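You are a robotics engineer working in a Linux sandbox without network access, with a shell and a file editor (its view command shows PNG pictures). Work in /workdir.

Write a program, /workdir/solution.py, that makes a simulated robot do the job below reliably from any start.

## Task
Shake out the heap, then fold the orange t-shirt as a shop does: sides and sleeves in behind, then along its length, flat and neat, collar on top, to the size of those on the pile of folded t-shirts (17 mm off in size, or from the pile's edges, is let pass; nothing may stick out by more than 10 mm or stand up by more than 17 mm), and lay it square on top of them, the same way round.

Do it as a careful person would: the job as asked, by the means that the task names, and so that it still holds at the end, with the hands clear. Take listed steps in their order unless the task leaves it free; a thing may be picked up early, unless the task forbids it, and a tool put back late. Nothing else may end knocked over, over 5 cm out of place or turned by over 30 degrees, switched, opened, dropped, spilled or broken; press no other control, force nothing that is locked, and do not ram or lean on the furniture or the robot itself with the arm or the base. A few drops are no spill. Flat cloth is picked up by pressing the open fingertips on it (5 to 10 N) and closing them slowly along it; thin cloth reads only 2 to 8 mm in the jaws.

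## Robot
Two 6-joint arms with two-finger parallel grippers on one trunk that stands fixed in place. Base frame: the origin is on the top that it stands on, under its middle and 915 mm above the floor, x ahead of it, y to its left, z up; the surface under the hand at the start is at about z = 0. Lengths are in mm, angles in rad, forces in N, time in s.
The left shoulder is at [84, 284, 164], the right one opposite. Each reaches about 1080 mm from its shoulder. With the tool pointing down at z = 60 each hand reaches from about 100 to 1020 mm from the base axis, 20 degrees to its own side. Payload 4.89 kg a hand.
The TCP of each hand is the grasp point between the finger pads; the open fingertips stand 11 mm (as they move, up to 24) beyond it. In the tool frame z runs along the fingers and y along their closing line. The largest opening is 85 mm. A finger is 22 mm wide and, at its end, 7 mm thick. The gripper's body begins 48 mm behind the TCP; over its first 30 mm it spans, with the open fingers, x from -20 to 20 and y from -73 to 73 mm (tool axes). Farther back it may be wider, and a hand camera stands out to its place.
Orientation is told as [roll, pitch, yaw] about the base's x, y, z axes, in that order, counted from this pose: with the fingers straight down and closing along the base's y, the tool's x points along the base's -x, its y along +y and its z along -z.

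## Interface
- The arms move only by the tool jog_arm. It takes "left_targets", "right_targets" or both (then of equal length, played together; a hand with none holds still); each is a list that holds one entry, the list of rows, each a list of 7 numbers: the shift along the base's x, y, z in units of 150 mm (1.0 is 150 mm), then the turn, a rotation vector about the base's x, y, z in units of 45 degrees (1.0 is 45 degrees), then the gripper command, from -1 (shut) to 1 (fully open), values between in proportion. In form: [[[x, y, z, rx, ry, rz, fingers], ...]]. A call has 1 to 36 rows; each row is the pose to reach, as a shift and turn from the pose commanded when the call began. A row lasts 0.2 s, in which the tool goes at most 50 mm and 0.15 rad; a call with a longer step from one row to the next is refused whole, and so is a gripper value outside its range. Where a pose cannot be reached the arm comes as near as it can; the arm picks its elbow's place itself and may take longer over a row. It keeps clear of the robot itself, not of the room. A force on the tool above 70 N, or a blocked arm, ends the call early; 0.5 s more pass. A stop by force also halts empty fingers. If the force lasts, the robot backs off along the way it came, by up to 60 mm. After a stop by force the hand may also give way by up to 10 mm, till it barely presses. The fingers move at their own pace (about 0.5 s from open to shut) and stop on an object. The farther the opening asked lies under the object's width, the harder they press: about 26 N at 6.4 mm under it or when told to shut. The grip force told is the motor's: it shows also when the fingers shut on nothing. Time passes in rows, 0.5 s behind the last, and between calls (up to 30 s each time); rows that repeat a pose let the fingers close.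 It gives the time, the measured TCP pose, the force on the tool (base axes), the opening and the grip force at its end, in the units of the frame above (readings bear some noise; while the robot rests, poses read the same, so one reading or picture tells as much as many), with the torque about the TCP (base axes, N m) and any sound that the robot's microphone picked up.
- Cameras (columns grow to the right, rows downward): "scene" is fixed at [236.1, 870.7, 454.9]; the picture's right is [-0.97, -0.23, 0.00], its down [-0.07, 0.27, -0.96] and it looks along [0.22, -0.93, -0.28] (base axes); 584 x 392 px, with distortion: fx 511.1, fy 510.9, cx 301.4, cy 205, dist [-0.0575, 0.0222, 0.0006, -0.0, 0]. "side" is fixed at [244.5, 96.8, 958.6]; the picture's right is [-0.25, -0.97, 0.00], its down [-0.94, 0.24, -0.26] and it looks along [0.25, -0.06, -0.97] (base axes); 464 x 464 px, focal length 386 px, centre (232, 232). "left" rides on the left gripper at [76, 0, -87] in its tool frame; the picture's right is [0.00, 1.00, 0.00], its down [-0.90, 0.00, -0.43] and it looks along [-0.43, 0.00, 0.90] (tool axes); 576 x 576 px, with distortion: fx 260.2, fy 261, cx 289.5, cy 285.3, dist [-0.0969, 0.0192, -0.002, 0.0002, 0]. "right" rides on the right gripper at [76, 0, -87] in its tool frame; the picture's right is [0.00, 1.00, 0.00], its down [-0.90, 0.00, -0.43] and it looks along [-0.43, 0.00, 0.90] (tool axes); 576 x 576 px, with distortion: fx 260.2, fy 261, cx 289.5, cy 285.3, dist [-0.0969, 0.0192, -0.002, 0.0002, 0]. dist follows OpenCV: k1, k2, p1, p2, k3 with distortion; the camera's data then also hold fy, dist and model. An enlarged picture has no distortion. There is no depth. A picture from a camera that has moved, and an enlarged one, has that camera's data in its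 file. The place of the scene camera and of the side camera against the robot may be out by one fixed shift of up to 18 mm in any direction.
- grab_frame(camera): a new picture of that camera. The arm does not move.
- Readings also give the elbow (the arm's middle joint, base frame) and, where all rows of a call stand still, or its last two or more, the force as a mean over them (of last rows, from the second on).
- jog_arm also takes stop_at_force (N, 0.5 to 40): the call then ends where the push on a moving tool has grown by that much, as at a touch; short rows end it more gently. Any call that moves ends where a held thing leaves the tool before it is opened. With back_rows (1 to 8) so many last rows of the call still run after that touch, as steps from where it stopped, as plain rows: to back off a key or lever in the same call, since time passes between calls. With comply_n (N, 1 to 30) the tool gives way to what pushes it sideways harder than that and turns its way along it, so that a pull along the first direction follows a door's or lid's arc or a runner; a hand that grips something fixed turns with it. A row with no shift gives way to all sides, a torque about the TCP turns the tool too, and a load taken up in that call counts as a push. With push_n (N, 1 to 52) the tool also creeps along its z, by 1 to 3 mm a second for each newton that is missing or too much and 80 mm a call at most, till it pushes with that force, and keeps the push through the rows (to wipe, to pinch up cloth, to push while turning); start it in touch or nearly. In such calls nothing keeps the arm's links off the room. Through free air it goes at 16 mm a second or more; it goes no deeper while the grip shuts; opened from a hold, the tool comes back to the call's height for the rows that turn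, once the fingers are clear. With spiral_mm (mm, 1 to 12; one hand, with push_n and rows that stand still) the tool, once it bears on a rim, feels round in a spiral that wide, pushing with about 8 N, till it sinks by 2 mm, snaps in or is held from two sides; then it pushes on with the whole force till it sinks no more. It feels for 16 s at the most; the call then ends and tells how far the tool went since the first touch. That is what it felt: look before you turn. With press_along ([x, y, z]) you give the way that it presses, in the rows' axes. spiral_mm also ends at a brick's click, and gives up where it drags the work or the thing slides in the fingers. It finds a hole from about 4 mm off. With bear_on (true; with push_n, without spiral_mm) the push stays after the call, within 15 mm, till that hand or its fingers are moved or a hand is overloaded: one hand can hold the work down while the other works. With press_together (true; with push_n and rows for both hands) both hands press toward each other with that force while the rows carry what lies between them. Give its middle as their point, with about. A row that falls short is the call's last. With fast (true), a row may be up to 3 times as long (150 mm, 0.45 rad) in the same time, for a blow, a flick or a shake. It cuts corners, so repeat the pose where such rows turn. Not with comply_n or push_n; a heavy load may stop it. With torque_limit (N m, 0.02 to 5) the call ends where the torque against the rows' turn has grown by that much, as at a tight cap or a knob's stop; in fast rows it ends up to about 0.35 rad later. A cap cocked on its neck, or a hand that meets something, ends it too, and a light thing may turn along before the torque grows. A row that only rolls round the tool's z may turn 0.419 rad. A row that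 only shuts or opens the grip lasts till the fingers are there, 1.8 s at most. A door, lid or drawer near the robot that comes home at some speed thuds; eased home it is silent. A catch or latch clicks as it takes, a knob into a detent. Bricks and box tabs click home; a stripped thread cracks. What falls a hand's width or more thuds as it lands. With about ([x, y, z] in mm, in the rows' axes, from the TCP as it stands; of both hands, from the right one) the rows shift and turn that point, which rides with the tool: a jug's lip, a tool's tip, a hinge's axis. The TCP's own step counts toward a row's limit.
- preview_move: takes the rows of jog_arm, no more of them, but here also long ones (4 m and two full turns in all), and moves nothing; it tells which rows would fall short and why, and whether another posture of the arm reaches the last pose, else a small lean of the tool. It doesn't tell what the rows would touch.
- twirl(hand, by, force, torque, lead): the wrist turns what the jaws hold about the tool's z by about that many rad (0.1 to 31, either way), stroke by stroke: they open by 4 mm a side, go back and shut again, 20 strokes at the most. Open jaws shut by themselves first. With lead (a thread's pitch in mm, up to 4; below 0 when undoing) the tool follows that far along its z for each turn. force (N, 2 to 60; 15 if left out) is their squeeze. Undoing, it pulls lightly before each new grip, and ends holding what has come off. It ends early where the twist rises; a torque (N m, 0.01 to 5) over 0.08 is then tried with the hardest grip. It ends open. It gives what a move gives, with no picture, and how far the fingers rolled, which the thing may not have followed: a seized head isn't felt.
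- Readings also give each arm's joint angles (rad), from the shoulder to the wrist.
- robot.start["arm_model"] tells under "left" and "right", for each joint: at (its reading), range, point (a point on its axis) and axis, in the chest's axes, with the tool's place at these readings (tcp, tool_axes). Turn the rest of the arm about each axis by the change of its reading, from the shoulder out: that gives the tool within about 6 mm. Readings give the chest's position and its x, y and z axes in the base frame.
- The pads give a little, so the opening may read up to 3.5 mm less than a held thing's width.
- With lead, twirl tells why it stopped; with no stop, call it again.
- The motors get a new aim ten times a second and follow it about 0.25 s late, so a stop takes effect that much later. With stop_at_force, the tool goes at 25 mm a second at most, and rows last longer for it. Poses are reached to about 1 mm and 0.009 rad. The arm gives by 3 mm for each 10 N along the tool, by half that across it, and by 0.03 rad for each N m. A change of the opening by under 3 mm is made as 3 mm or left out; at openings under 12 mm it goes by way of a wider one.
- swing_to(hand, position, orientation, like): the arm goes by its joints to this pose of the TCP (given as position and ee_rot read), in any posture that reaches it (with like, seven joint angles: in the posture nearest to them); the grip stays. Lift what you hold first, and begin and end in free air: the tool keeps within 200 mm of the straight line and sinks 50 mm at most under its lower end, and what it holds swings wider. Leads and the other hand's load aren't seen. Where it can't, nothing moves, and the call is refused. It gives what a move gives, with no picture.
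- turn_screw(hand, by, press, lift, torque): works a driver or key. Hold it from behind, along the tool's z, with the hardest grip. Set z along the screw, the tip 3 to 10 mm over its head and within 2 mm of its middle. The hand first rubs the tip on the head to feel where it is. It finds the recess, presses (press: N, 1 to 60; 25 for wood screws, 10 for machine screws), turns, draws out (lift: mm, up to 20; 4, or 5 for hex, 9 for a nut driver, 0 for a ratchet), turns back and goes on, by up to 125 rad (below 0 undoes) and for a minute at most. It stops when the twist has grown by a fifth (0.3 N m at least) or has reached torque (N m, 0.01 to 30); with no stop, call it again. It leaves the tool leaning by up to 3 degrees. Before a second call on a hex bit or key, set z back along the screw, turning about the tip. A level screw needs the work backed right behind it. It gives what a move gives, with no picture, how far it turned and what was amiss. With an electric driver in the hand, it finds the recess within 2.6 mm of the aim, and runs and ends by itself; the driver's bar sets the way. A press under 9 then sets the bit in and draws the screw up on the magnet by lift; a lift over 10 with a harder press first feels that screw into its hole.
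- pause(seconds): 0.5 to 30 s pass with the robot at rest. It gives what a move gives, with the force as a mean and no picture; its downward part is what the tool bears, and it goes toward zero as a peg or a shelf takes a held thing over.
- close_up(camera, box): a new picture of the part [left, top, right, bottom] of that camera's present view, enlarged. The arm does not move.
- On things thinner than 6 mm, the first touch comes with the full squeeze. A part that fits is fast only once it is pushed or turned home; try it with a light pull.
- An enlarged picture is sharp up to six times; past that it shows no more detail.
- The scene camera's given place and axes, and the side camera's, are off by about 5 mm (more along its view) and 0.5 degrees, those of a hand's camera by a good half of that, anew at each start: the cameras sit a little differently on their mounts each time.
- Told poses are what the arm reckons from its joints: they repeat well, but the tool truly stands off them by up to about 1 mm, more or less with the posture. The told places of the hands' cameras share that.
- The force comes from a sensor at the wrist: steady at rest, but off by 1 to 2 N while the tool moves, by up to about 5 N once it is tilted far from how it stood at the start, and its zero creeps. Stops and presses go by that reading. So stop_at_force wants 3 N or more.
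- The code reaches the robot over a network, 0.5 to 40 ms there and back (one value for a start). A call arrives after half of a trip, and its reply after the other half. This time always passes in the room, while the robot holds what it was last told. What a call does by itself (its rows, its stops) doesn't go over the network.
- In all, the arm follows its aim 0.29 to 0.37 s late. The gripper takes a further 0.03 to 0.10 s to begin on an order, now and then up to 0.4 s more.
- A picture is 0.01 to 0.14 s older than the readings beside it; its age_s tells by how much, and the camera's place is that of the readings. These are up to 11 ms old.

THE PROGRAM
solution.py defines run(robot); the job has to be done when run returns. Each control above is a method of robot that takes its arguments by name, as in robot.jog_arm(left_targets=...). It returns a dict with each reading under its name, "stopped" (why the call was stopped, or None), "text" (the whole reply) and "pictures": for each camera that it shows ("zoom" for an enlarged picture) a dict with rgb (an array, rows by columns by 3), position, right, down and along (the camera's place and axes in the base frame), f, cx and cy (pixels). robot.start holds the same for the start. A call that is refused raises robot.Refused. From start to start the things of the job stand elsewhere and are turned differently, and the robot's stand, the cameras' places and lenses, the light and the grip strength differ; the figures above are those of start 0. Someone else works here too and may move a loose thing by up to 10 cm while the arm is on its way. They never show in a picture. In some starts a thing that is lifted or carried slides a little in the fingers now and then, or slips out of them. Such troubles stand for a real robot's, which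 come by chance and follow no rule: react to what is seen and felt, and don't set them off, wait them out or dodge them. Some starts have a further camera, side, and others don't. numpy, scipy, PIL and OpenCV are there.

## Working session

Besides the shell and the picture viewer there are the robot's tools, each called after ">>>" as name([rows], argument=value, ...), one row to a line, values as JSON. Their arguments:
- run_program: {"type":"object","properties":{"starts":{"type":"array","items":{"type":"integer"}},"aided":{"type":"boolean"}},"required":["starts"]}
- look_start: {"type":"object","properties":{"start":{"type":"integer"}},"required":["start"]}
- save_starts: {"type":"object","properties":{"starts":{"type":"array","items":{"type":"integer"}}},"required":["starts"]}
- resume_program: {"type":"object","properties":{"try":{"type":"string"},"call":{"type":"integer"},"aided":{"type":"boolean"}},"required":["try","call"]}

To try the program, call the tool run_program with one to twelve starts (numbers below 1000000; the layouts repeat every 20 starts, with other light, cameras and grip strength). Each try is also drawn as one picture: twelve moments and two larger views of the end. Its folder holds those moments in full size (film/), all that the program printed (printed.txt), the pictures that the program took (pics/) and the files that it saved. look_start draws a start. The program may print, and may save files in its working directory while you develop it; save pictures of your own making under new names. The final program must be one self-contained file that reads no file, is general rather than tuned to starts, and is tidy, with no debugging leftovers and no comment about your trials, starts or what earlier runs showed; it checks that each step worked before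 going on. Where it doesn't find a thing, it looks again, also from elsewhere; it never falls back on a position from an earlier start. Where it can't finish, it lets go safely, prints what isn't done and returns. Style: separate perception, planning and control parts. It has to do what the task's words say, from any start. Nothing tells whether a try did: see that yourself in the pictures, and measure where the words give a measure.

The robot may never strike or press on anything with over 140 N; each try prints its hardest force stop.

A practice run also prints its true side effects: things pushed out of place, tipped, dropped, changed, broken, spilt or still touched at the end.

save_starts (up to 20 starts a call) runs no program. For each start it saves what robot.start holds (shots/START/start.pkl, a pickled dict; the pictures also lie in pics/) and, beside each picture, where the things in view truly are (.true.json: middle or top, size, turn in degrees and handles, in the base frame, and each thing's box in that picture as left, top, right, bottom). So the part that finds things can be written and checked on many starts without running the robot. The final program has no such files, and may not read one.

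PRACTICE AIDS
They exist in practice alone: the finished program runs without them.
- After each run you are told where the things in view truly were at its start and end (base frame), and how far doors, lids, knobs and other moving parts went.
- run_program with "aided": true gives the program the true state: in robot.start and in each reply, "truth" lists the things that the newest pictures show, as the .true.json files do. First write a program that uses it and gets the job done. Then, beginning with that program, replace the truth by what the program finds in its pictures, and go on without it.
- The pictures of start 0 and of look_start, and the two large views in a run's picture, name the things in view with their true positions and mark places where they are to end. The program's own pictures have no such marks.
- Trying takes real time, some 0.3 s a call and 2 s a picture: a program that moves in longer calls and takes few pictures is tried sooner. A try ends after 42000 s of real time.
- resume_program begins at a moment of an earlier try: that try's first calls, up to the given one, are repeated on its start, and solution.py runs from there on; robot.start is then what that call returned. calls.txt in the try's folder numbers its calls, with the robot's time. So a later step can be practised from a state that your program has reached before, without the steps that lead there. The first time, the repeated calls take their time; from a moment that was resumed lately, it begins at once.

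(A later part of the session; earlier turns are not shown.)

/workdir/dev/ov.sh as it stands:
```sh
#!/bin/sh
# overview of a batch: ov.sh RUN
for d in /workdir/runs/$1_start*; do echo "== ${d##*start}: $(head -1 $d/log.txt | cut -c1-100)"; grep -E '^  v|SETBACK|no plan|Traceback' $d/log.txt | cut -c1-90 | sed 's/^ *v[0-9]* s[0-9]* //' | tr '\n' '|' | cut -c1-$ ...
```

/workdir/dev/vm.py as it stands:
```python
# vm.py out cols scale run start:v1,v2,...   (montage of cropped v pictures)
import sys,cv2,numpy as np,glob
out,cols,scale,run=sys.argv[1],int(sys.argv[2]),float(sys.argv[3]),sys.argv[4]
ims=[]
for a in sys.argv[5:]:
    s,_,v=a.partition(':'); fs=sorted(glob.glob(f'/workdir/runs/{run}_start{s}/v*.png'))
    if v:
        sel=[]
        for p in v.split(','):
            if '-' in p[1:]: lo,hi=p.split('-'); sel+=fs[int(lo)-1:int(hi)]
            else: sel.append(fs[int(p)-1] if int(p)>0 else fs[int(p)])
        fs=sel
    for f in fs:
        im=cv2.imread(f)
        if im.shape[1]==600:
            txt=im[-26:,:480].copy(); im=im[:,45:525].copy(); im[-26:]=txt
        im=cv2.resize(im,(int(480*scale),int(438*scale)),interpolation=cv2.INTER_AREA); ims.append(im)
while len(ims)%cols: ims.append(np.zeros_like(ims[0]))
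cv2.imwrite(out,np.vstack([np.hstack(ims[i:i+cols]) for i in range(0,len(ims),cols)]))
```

```bash
cd /workdir && sh dev/ov.sh 025 1700 | sed 's/ \[[-0-9 ]*\]|/|/g; s/SETBACK/!/g'
```

```text
== 26: pile [267. 502.] 1.2 187 227 28.0 [([270.0, 503.0, 31.0], 1.0, 0), ([272.0, 498.0, 10.0], -1.0, 0)]
v1  Dangle|v2  h320 9|    no plan|v3 m330 b169 f0 Dangle|v4  h320 -5|v5 m696 b197 f0 h389 -53|v6 m786 b61 f1 h416 -87|v7 m678 b44 f0 Stretch|v8 m660 b66 f0 h320 -0|v9 m648 b150 f0 h416 2|v10 m1020 b18 f0 Stretch|v11 m864 b52 f0 h320 -0|v12 m864 b117 f0 h416 -1|v13 m1236 b8 f0 side 1 88 Fold|v14  side -1 90 Fold|v15 strip 187 x 436 r5 Fold|v16 packet 192 x 218 r2 d8|    no plan|! the arms cannot reach the shirt|v17  Dangle|v18  Dangle|v19  h320 -8|v20 m804 b133 f0 h416 1|v21 m1308 b6 f0 side 1 88 Fold|v22  side -1 91 Fold|v23 strip 178 x 436 r3 Fold|v24 packet 182 x 227 r3 d15|    no plan|! the arms cannot reach the shirt|v25  Dangle|v26  Dangle|v27  h320 -7|v28 m756 b163 f0 h380 -49|v29 m822 b27 f1 h416 -85|v30 m1074 b10 f0 Stretch|v31 m810 b52 f0 h320 -0|v32 m900 b156 f0 h416 -2|v33 m1248 b8 f0 side 1 88 Fold|v34  side -1 88 Fold|v35 strip 180 x 437 r6 Fold|v36 packet 184 x 222 r4 d11|v37 laid 182 x 218 r4 d9 o[-6,-5,-5,4] -0|Traceback (most recent call last):|

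== 40: pile [302. 512.] 6.1 188 227 28.0 [([299.0, 514.0, 31.0], 5.0, 0), ([303.0, 513.0, 10.0], 4.0, 0)]
v1  Dangle|v2  h320 9|v3 m912 b99 f0 h416 -1|v4 m1272 b6 f0 side 1 88 Fold|v5  side -1 90 Fold|v6 strip 181 x 436 r5 Fold|v7 packet 183 x 226 r1 d13|v8 laid 183 x 220 r2 d5 o[-9,-2,-5,2] 0|v9 laid 182 x 221 r4 d7 o[-9,-1,-4,1] 0|

== 42: pile [268. 515.] -18.9 189 229 36.0 [([273.0, 518.0, 31.0], -19.0, 0), ([272.0, 514.0, 10.0], -21.0,
v1  Dangle|v2  Dangle|v3  h320 -5|v4 m708 b183 f0 h380 -58|v5 m1086 b11 f1 h380 -2|v6 m1242 b11 f1 h416 -82|v7 m1104 b16 f0 Stretch|v8 m936 b37 f0 h320 -0|v9 m762 b161 f0 h416 -4|v10 m1260 b11 f0 side 1 89 Fold|v11  side -1 88 Fold|v12 strip 185 x 444 r5 Fold|v13 packet 195 x 220 r2 d15|v14 laid 195 x 219 r3 d16 o[0,-15,-1,10] 1|v15 laid 195 x 218 r3 d18 o[0,-12,-3,12] 1|! the shirt sticks out over the pile by 12 mm|! the shirt is not in view|v16  Dangle|v17  Dangle|v18  Dangle|v19  h320 -11|    no plan|v20 m870 b132 f0 Dangle|v21  h320 -7|v22 m612 b171 f0 h389 -55|v23 m1002 b15 f0 h380 -12|v24 m1026 b10 f0 h380 1|v25 m1176 b9 f0 h389 -1|v26 m1110 b10 f0 h416 95|v27 m1308 b8 f0 side 1 89 Fold|v28  side -1 91 Fold|v29 strip 180 x 443 r4 Fold|v30 packet 185 x 216 r3 d8|    no plan|! the arms cannot reach the shirt|v31  Dangle|v32  Dangle|Traceback (most recent call last):|

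== 43: pile [286. 515.] 6.1 187 227 36.0 [([285.0, 518.0, 31.0], 6.0, 0), ([289.0, 517.0, 10.0], 4.0, 0)]
v1  Dangle|v2  h320 4|v3 m690 b197 f0 h389 -57|v4 m1110 b19 f1 h416 -86|v5 m954 b17 f0 Stretch|v6 m798 b35 f0 h320 -0|v7 m828 b159 f0 h416 -5|v8 m1464 b5 f0 side 1 88 Fold|v9  side -1 87 Fold|v10 strip 181 x 444 r4 Fold|v11 packet 180 x 219 r3 d11|v12 laid 183 x 220 r4 d11 o[-5,-7,-4,3] 0|v13 laid 182 x 223 r5 d11 o[-3,-8,-4,2] 0|

== 45: pile [303. 498.] -8.7 190 231 32.0 [([300.0, 500.0, 31.0], -10.0, 0), ([300.0, 489.0, 10.0], -11.0, 
v1  Dangle|v2  h320 7|v3 m438 b171 f0 h380 -45|v4 m630 b98 f0 h416 98|v5 m918 b17 f0 Stretch|v6 m882 b32 f0 h320 -0|v7 m864 b160 f0 h416 2|v8 m1236 b4 f0 side 1 89 Fold|v9  side -1 91 Fold|v10 strip 180 x 435 r6 Fold|v11 packet 184 x 228 r2 d11|v12 laid 191 x 223 r5 d23 o[-3,-5,10,-1] 2|v13 laid 189 x 225 r2 d19 o[-3,-5,10,-1] 3|! the shirt sticks out over the pile by 10 mm|! the shirt is not in view|v14  Dangle|    no plan|v15 m312 b217 f0 Dangle|v16  Dangle|v17  h320 9|v18 m540 b179 f1 h416 126|v19 m858 b14 f1 h416 102|v20 m912 b16 f0 Stretch|v21 m834 b24 f0 h320 -0|v22 m798 b98 f0 h416 -0|v23 m1278 b5 f0 side 1 89 Fold|v24  side -1 92 Fold|v25 strip 179 x 440 r4 Fold|v26 packet 183 x 222 r3 d13|v27 laid 182 x 211 r2 d8 o[-8,-11,-3,-3] -2|! the length is off by 20 mm|! the shirt is not in view|v28  Dangle|v29  Dangle|v30  h320 9|v31 m822 b150 f1 h416 139|v32 m1098 b11 f1 h416 105|Traceback (most recent call last):|

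== 47: pile [305. 507.] 5.2 188 230 32.0 [([305.0, 506.0, 31.0], 4.0, 0), ([309.0, 504.0, 10.0], 3.0, 0)]
v1  Dangle|v2  h320 1|v3 m870 b132 f0 h416 -3|v4 m1374 b6 f1 h416 74|v5 m1296 b4 f1 h416 107|v6 m1128 b11 f0 Stretch|v7 m828 b18 f0 h320 -0|v8 m864 b25 f0 h416 -1|v9 m1320 b5 f0 side 1 89 Fold|v10  side -1 86 Fold|v11 strip 182 x 438 r5 Fold|v12 packet 186 x 224 r2 d16|v13 laid 188 x 231 r2 d13 o[-5,5,-2,8] 3|v14 laid 185 x 232 r1 d13 o[-5,5,-1,4] 3|

== 52: pile [303. 531.] 9.4 188 231 36.0 [([304.0, 532.0, 31.0], 8.0, 0), ([308.0, 533.0, 10.0], 7.0, 0)]
v1  Dangle|v2  h320 -2|v3 m552 b193 f0 h380 -56|v4 m1104 b10 f1 h416 -84|v5 m1176 b11 f0 Stretch|v6 m936 b35 f0 h320 -0|v7 m804 b151 f0 h416 -0|v8 m1314 b4 f0 side 1 88 Fold|v9  side -1 91 Fold|    no plan|! the arms cannot reach the shirt|    no plan|v10 m366 b80 f0 Dangle|v11  h320 4|v12 m786 b92 f0 h416 72|v13 m654 b65 f0 Stretch|v14 m516 b81 f0 h320 -0|v15 m504 b167 f0 h416 5|v16 m588 b48 f0 Stretch|v17 m552 b42 f0 h320 -0|v18 m414 b125 f0 h416 93|v19 m774 b96 f0 Stretch|v20 m528 b94 f0 h320 -0|v21 m570 b73 f0 h416 -82|v22 m942 b12 f0 Dangle|v23  h320 2|v24 m486 b149 f0 h394 125|v25 m768 b58 f1 h380 2|v26 m1182 b19 f1 h416 -87|v27 m1134 b19 f0 Stretch|v28 m942 b37 f0 h320 -0|v29 m852 b145 f0 h416 2|v30 m1230 b5 f0 Stretch|v31 m780 b43 f0 h320 -0|v32 m930 b68 f0 h416 3|v33 m1308 b4 f0 side 1 88 Fold|v34  side -1 89 Fold|    no plan|! the arms cannot reach the shirt|    no plan|v35 m348 b78 f0 Dangle|Traceback (most recent call last):|

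== 54: pile [262. 520.] 9.0 187 229 40.0 [([259.0, 518.0, 31.0], 8.0, 0), ([263.0, 519.0, 10.0], 7.0, 0)]
v1  Dangle|v2  h320 -7|v3 m864 b193 f1 h380 -52|v4 m774 b27 f0 h416 99|!-retry grip|v5 m1020 b21 f0 Stretch|v6 m798 b47 f0 h320 -0|v7 m888 b134 f0 h416 -3|v8 m1266 b6 f0 side 1 88 Fold|v9  side -1 90 Fold|!-retry grip|v10 strip 183 x 436 r2 Fold|v11 packet 187 x 224 r2 d12|    no plan|! the arms cannot reach the shirt|v12  Dangle|v13  Dangle|v14  h320 8|v15 m540 b174 f0 h394 40|v16 m756 b51 f0 h416 94|v17 m948 b15 f0 Stretch|v18 m678 b42 f0 h320 -0|v19 m894 b140 f0 h416 2|v20 m1194 b11 f0 Stretch|v21 m888 b22 f0 h320 -0|v22 m840 b102 f0 h416 1|v23 m1266 b5 f0 side 1 88 Fold|v24  side -1 91 Fold|v25 strip 182 x 437 r5 Fold|v26 packet 188 x 224 r2 d12|    no plan|! the arms cannot reach the shirt|v27  Dangle|v28  Dangle|v29  h320 -10|v30 m594 b161 f1 h416 13|v31 m684 b14 f1 h416 108|v32 m948 b10 f0 Stretch|v33 m852 b38 f0 h320 -0|v34 m798 b141 f0 h416 1|v35 m1068 b12 f0 Stretch|v36 m762 b42 f0 h320 -0|Traceback (most recent call last):|

== 57: pile [285. 528.] 11.3 188 231 36.0 [([284.0, 527.0, 31.0], 11.0, 0), ([288.0, 528.0, 10.0], 10.0, 0)
v1  Dangle|v2  h320 3|v3 m708 b151 f0 h416 -9|v4 m1254 b8 f0 side 1 88 Fold|v5  side -1 85 Fold|v6 strip 182 x 439 r6 Fold|v7 packet 186 x 228 r2 d11|! the arms have no room for a move|v8  Dangle|v9  Dangle|v10  h320 -2|v11 m642 b171 f0 h389 -56|v12 m912 b48 f1 h416 -90|v13 m726 b40 f0 Stretch|v14 m642 b55 f0 h320 -0|v15 m846 b150 f0 h416 -2|v16 m1266 b11 f0 side 1 88 Fold|v17  side -1 91 Fold|v18 strip 171 x 440 r3 Fold|v19 packet 176 x 226 r1 d11|v20 laid 175 x 221 r2 d8 o[-9,-4,-7,-2] 1|v21 laid 176 x 223 r3 d8 o[-9,-3,-7,-2] 2|

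== 81: pile [304. 582.] 23.7 188 233 40.0 [([306.0, 584.0, 31.0], 23.0, 0), ([302.0, 539.0, 10.0], 3.0, 0)]
v1  Dangle|v2  h320 1|v3 m606 b187 f0 h394 122|v4 m990 b20 f0 h416 98|v5 m1200 b11 f0 Stretch|v6 m924 b40 f0 h320 -0|v7 m918 b136 f0 h416 1|v8 m1122 b12 f0 Stretch|v9 m972 b27 f0 h320 -0|v10 m876 b149 f0 h416 0|v11 m1296 b5 f0 side 1 89 Fold|v12  side -1 92 Fold|v13 strip 175 x 438 r4 Fold|v14 packet 183 x 220 r5 d6|v15 laid 185 x 216 r6 d8 o[-16,-5,9,-1] 4|! the length is off by 17 mm|! the shirt is not in view|v16  Dangle|v17  Dangle|v18  h320 -3|v19 m564 b169 f0 h389 20|v20 m876 b16 f0 h416 96|v21 m1194 b8 f0 Stretch|v22 m780 b32 f0 h320 -0|v23 m846 b133 f0 h416 2|v24 m1296 b6 f0 side 1 89 Fold|v25  side -1 92 Fold|!-retry grip|v26 strip 180 x 438 r4 Fold|v27 packet 183 x 224 r2 d7|v28 laid 184 x 225 r6 d11 o[-5,-5,0,-3] -2|v29 laid 183 x 226 r4 d12 o[-5,-4,1,-3] -2|

== 88: pile [363. 617.] -4.7 184 233 24.0 [([360.0, 621.0, 26.0], -4.0, 7), ([266.0, 514.0, 10.0], -5.0, 0)
v1  Dangle|v2  h320 -5|v3 m888 b131 f0 h416 0|v4 m1248 b6 f0 side 1 86 Fold|v5  side -1 89 Fold|v6 strip 180 x 437 r5 Fold|v7 packet 180 x 219 r2 d7|v8 laid 274 x 260 r50 d79 o[-9,52,84,0] 8|! the width is off by 90 mm|! the shirt is not in view|v9  Dangle|v10  Dangle|v11  Dangle|v12  h320 6|v13 m588 b181 f1 h389 49|v14 m990 b18 f1 h389 0|v15 m918 b16 f1 h416 -83|v16 m1224 b5 f0 Stretch|v17 m870 b40 f0 h320 -0|v18 m828 b161 f0 h416 0|v19 m1308 b4 f0 side 1 86 Fold|v20  side -1 88 Fold|v21 strip 170 x 441 r3 Fold|v22 packet 175 x 225 r3 d21|    no plan|! the arms cannot reach the shirt|v23  Dangle|v24  h320 0|v25 m420 b181 f0 h416 -51|v26 m834 b19 f0 Stretch|v27 m732 b33 f0 h320 -0|v28 m798 b126 f0 h416 -1|v29 m1218 b6 f0 Stretch|v30 m978 b12 f0 h320 -0|v31 m834 b144 f0 h416 1|v32 m1284 b6 f0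 side 1 86 Fold|v33  side -1 88 Fold|!-retry grip|v34 strip 179 x 436 r5 Fold|v35 packet 181 x 227 r1 d10|    no plan|! the arms cannot reach the shirt|Traceback (most recent call last):|Traceback (most recent call last):|

== 99: pile [291. 525.] -24.5 189 230 32.0 [([294.0, 524.0, 31.0], -25.0, 0), ([292.0, 524.0, 10.0], -27.0,
v1  Dangle|v2  h320 3|v3 m834 b140 f0 h416 -3|v4 m1290 b4 f1 h416 74|v5 m1302 b5 f1 h416 107|v6 m1428 b9 f0 side 1 89 Fold|v7  side -1 89 Fold|v8 strip 176 x 442 r2 Fold|! stopped in row 3 (left hand): the held thing left the tool; the commanded pose is |    no plan|v9 m456 b146 f0 Dangle|v10  h320 13|v11 m570 b177 f1 h380 47|v12 m570 b35 f1 h380 -0|v13 m912 b14 f1 h416 -86|v14 m594 b77 f0 Stretch|v15 m330 b99 f0 h320 -0|v16 m900 b131 f0 h416 6|v17 m1302 b6 f0 side 1 89 Fold|v18  side -1 92 Fold|v19 strip 179 x 437 r5 Fold|v20 packet 185 x 224 r2 d15|v21 laid 188 x 223 r5 d15 o[-9,2,-2,5] 2|v22 laid 188 x 224 r5 d15 o[-9,4,0,2] 2|
```

```bash
cd /workdir && python3 dev/vm.py /tmp/m.png 4 0.72 025 43:5-8 47:6-9 52:13-16 54:20-23 ; grep -h -B1 -A3 "taut" runs/025_start43/log.txt runs/025_start47/log.txt runs/025_start54/log.txt | cut -c1-200 | grep -v truth | head -24; grep -h pulled runs/025_*/log.txt | tr -d '\n '
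```

```text
[hold] t=98.7 real=1819 L [273, 218, 45] F[-0.6, -0.5, 0.3] w2.0 R [267, -171, 45] F[0.0, -0.4, -0.6] w2.0
[taut] t=102.5 real=1919 L [274, 275, 45] F[-0.4, -2.0, 0.7] w2.0 R [267, -202, 45] F[-0.5, 1.9, -0.4] w2.0
    pulled [56, 31]
    room 47 {'left': 0, 'right': 0}
  v6 s43 v6 m798 b35 f0 h320 -0 [-1  0]
--
    !! 77 jog_arm 120.2 stopped in row 10 (left hand): the force on the tool changed by as much as was asked; the commanded pose now lies on the row's line, as far along as t
[taut] t=121.2 real=2272 L [268, 237, 45] F[-0.9, -2.8, -0.3] w3.0 R [261, -154, 46] F[-0.4, 3.2, 0.1] w3.4
    pulled [29, 27]
    room 14 {'left': 0, 'right': 0}
  v7 s47 v7 m828 b18 f0 h320 -0 [-1  0]
--
    !! 70 jog_arm 103.2 stopped in row 15 (left hand): the force on the tool changed by as much as was asked; the commanded pose now lies on the row's line, as far along as t
[taut] t=104.2 real=2071 L [266, 250, 45] F[-0.5, -3.1, 0.9] w3.6 R [260, -180, 46] F[0.1, 2.6, 0.1] w2.0
    pulled [38, 49]
    room 13 {'left': 0, 'right': 0}
  v6 s54 v6 m798 b47 f0 h320 -0 [-1  0]
--
    !! 211 jog_arm 337.1 stopped in row 12 (left hand): the force on the tool changed by as much as was asked; the commanded pose now lies on the row's line, as far along as t
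[taut] t=338.1 real=6192 L [287, 256, 45] F[0.0, -2.7, 0.7] w3.6 R [282, -128, 46] F[0.1, 2.7, 0.3] w3.6
    pulled [26, 37]
    room 16 {'left': 0, 'right': 0}
  v18 s54 v18 m678 b42 f0 h320 -0 [-1  0]
--
pulled[84,71]pulled[48,42]pulled[43,51]pulled[60,42]pulled[56,31]pulled[33,51]pulled[48,31]pulled[29,27]pulled[27,38]pulled[56,60]pulled[70,75]pulled[27,28]pulled[40,36]pulled[37,35]pulled[38,49]pulled[26,37]pulled[22,25]pulled[40,46]pulled[35,33]pulled[50,60]pulled[42,30]pulled[35,38]pulled[30,37]pulled[65,26]pulled[47,33]pulled[28,22]pulled[46,62]
```

View /tmp/m.png

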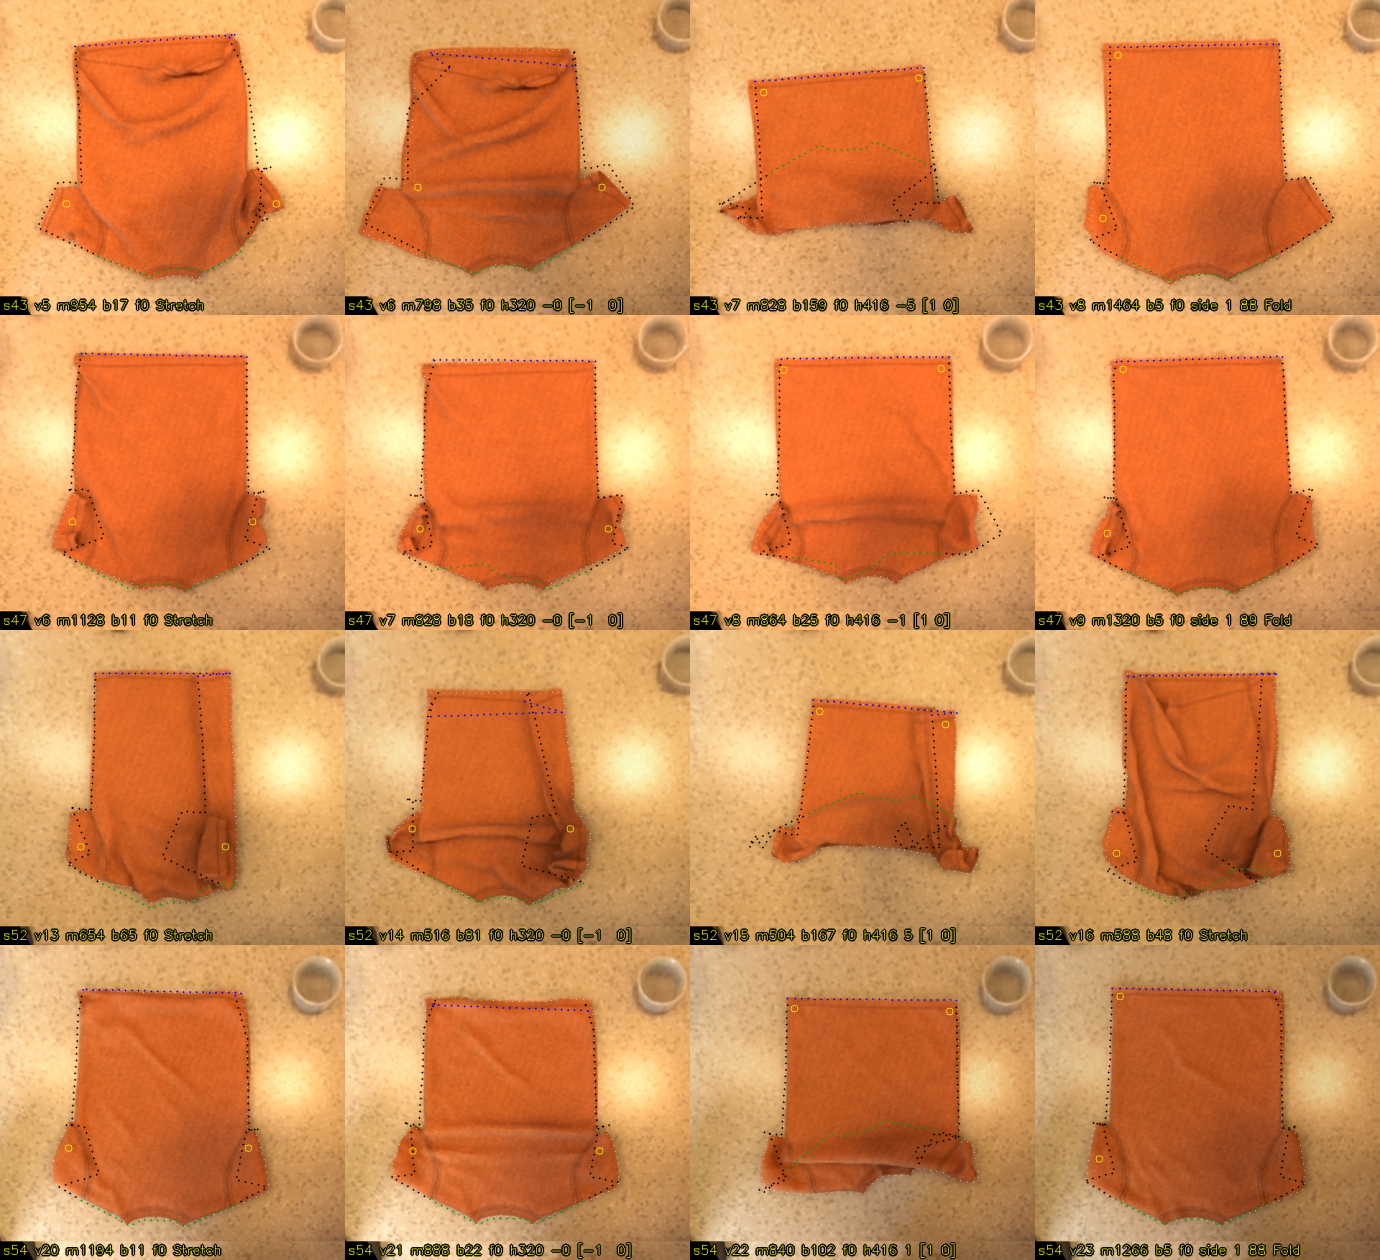

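```bash
cd /workdir && for s in 26 42 54 88 52; do echo "== $s"; grep -B7 "^SETBACK the arms cannot" runs/025_start$s/log.txt | grep -v "truth\|^--\|hold\|pinched\|widths\|sides" | cut -c1-330; done; echo; grep -B6 -A2 "no room" runs/025_start57/log.txt | cut -c1-250; grep -B4 -A3 "^SETBACK stopped" runs/025_start99/log.txt | cut -c1-250
```

```text
== 26
    lifts {'left': np.float64(0.5780104112475613), 'right': 0.0}
  v16 s26 v16 packet 192 x 218 r2 d8
pile [269. 503.] 0.3 186 225 32.0 [([270.0, 503.0, 31.0], 1.0, 0), ([272.0, 498.0, 10.0], -1.0, 0)]
    no plan
SETBACK the arms cannot reach the shirt
  v24 s26 v24 packet 182 x 227 r3 d15
pile [268. 503.] 0.3 187 227 28.0 [([270.0, 503.0, 31.0], 1.0, 0), ([272.0, 498.0, 10.0], -1.0, 0)]
    no plan
SETBACK the arms cannot reach the shirt
== 42
  v30 s42 v30 packet 185 x 216 r3 d8
pile [252. 516.] -19.4 189 229 36.0 [([257.0, 519.0, 31.0], -20.0, 0), ([256.0, 515.0, 10.0], -21.0, 0)]
    no plan
SETBACK the arms cannot reach the shirt
== 54
    lifts {'left': np.float64(0.2780104112475641), 'right': np.float64(0.37801041124755486)}
  v11 s54 v11 packet 187 x 224 r2 d12
pile [262. 520.] 9.5 188 230 40.0 [([259.0, 518.0, 31.0], 8.0, 0), ([263.0, 519.0, 10.0], 7.0, 0)]
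    no plan
SETBACK the arms cannot reach the shirt
    lifts {'left': np.float64(0.6780104112475627), 'right': 0.0}
  v26 s54 v26 packet 188 x 224 r2 d12
pile [262. 520.] 9.0 187 229 40.0 [([259.0, 518.0, 31.0], 8.0, 0), ([263.0, 519.0, 10.0], 7.0, 0)]
    no plan
SETBACK the arms cannot reach the shirt
== 88
  v22 s88 v22 packet 175 x 225 r3 d21
pile [353. 637.] 4.7 185 234 24.0 [([348.0, 638.0, 26.0], 6.0, 7), ([268.0, 527.0, 10.0], 0.0, 0)]
    no plan
SETBACK the arms cannot reach the shirt
  v35 s88 v35 packet 181 x 227 r1 d10
pile [353. 637.] 4.3 184 235 24.0 [([348.0, 638.0, 26.0], 6.0, 7), ([268.0, 527.0, 10.0], 0.0, 0)]
    no plan
SETBACK the arms cannot reach the shirt
== 52
    room 45 {'left': -2, 'right': -2}
  v9 s52 v9  side -1 91 Fold
    no plan
SETBACK the arms cannot reach the shirt
    room 45 {'left': -2, 'right': -2}
  v34 s52 v34  side -1 89 Fold
    no plan
SETBACK the arms cannot reach the shirt

[hold] t=103.5 real=2119 L [558, 122, 46] F[-0.1, -0.7, 0.3] w5.6 R [561, -39, 45] F[-0.4, -0.2, 1.2] w4.0
  v7 s57 v7 packet 186 x 228 r2 d11
    truth [[561, 62, 13], [555, 16, 11], [477, -13, 9], [484, 109, 10]] neck [591.0, 33.0, 2.0] open 0.28 top 35.0 hull [[585, -48, 21], [579, 135, 23], [379, 134, 19], [378, -46, 13]]
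pile [286. 529.] 11.8 188 232 36.0 [([284.0, 527.0, 31.0], 11.0, 0), ([288.0, 528.0, 10.0], 10.0, 0)]
    leans [[-22, -5, -16, 20], [-53, 1, -44, 14], [-22, -5, -15, 14], [0, 0, -9, 16]] hang 163 open [66, 68] (0.14, 0.22)
    room 15 {'left': -90, 'right': 90}
SETBACK the arms have no room for a move
    room 22 {'right': -31}
  v8 s57 v8  Dangle
    !! 93 jog_arm 137.7 stopped in row 4 (left hand): the force on the tool changed by as much as was asked; the commanded pose now lies on the row's line, as far along as th
    lifts {'left': np.float64(0.3780104112475584), 'right': 0.0}
[pinched] t=141.2 real=2763 L [181, 124, 28] F[-1.8, 0.7, 5.1] w5.1 R [176, -21, 28] F[-0.5, 0.4, 4.5] w5.8
    !! 97 jog_arm 142.2 stopped in row 3 (left hand): the held thing left the tool; the commanded pose is now the measured one
SETBACK stopped in row 3 (left hand): the held thing left the tool; the commanded pose is now the measured one
    no plan
    room 37 {'right': 52}
  v9 s99 v9 m456 b146 f0 Dangle
```

```bash
cd /workdir; ls; wc -l src/*.py dev/*.py
```

```text
build.sh
dev
pics
runs
shots
solution.py
src
src_010
src_011
src_015
src_016
src_019
src_024
src_025
start0
    46 src/a_base.py
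   413 src/b_cam.py
   176 src/c_arms.py
   473 src/d_plan.py
   117 src/e_rig.py
   296 src/f_job.py
    19 dev/body.py
    38 dev/carry_search.py
     3 dev/cfg.py
    18 dev/dataset.py
    17 dev/e1.py
    20 dev/e2.py
    25 dev/e21.py
    64 dev/e3.py
   271 dev/e4.py
    33 dev/e5.py
    33 dev/e6.py
    27 dev/e7.py
     6 dev/ed.py
    21 dev/feas.py
     7 dev/feasall.py
     6 dev/feaslag.py
    14 dev/foldstat.py
   142 dev/hooks.py
    31 dev/kin.py
   140 dev/lib0.py
   162 dev/match.py
    68 dev/mock.py
    15 dev/mont.py
    14 dev/orth.py
    13 dev/patfeas.py
     8 dev/pileviews.py
    14 dev/rel3.py
    18 dev/rel4.py
    36 dev/relief.py
    13 dev/replan.py
    19 dev/scans.py
     9 dev/sidestat.py
    20 dev/smoke.py
    22 dev/states.py
    19 dev/vm.py
    27 dev/why.py
  2933 total
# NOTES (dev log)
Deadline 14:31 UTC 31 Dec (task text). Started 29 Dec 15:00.
```

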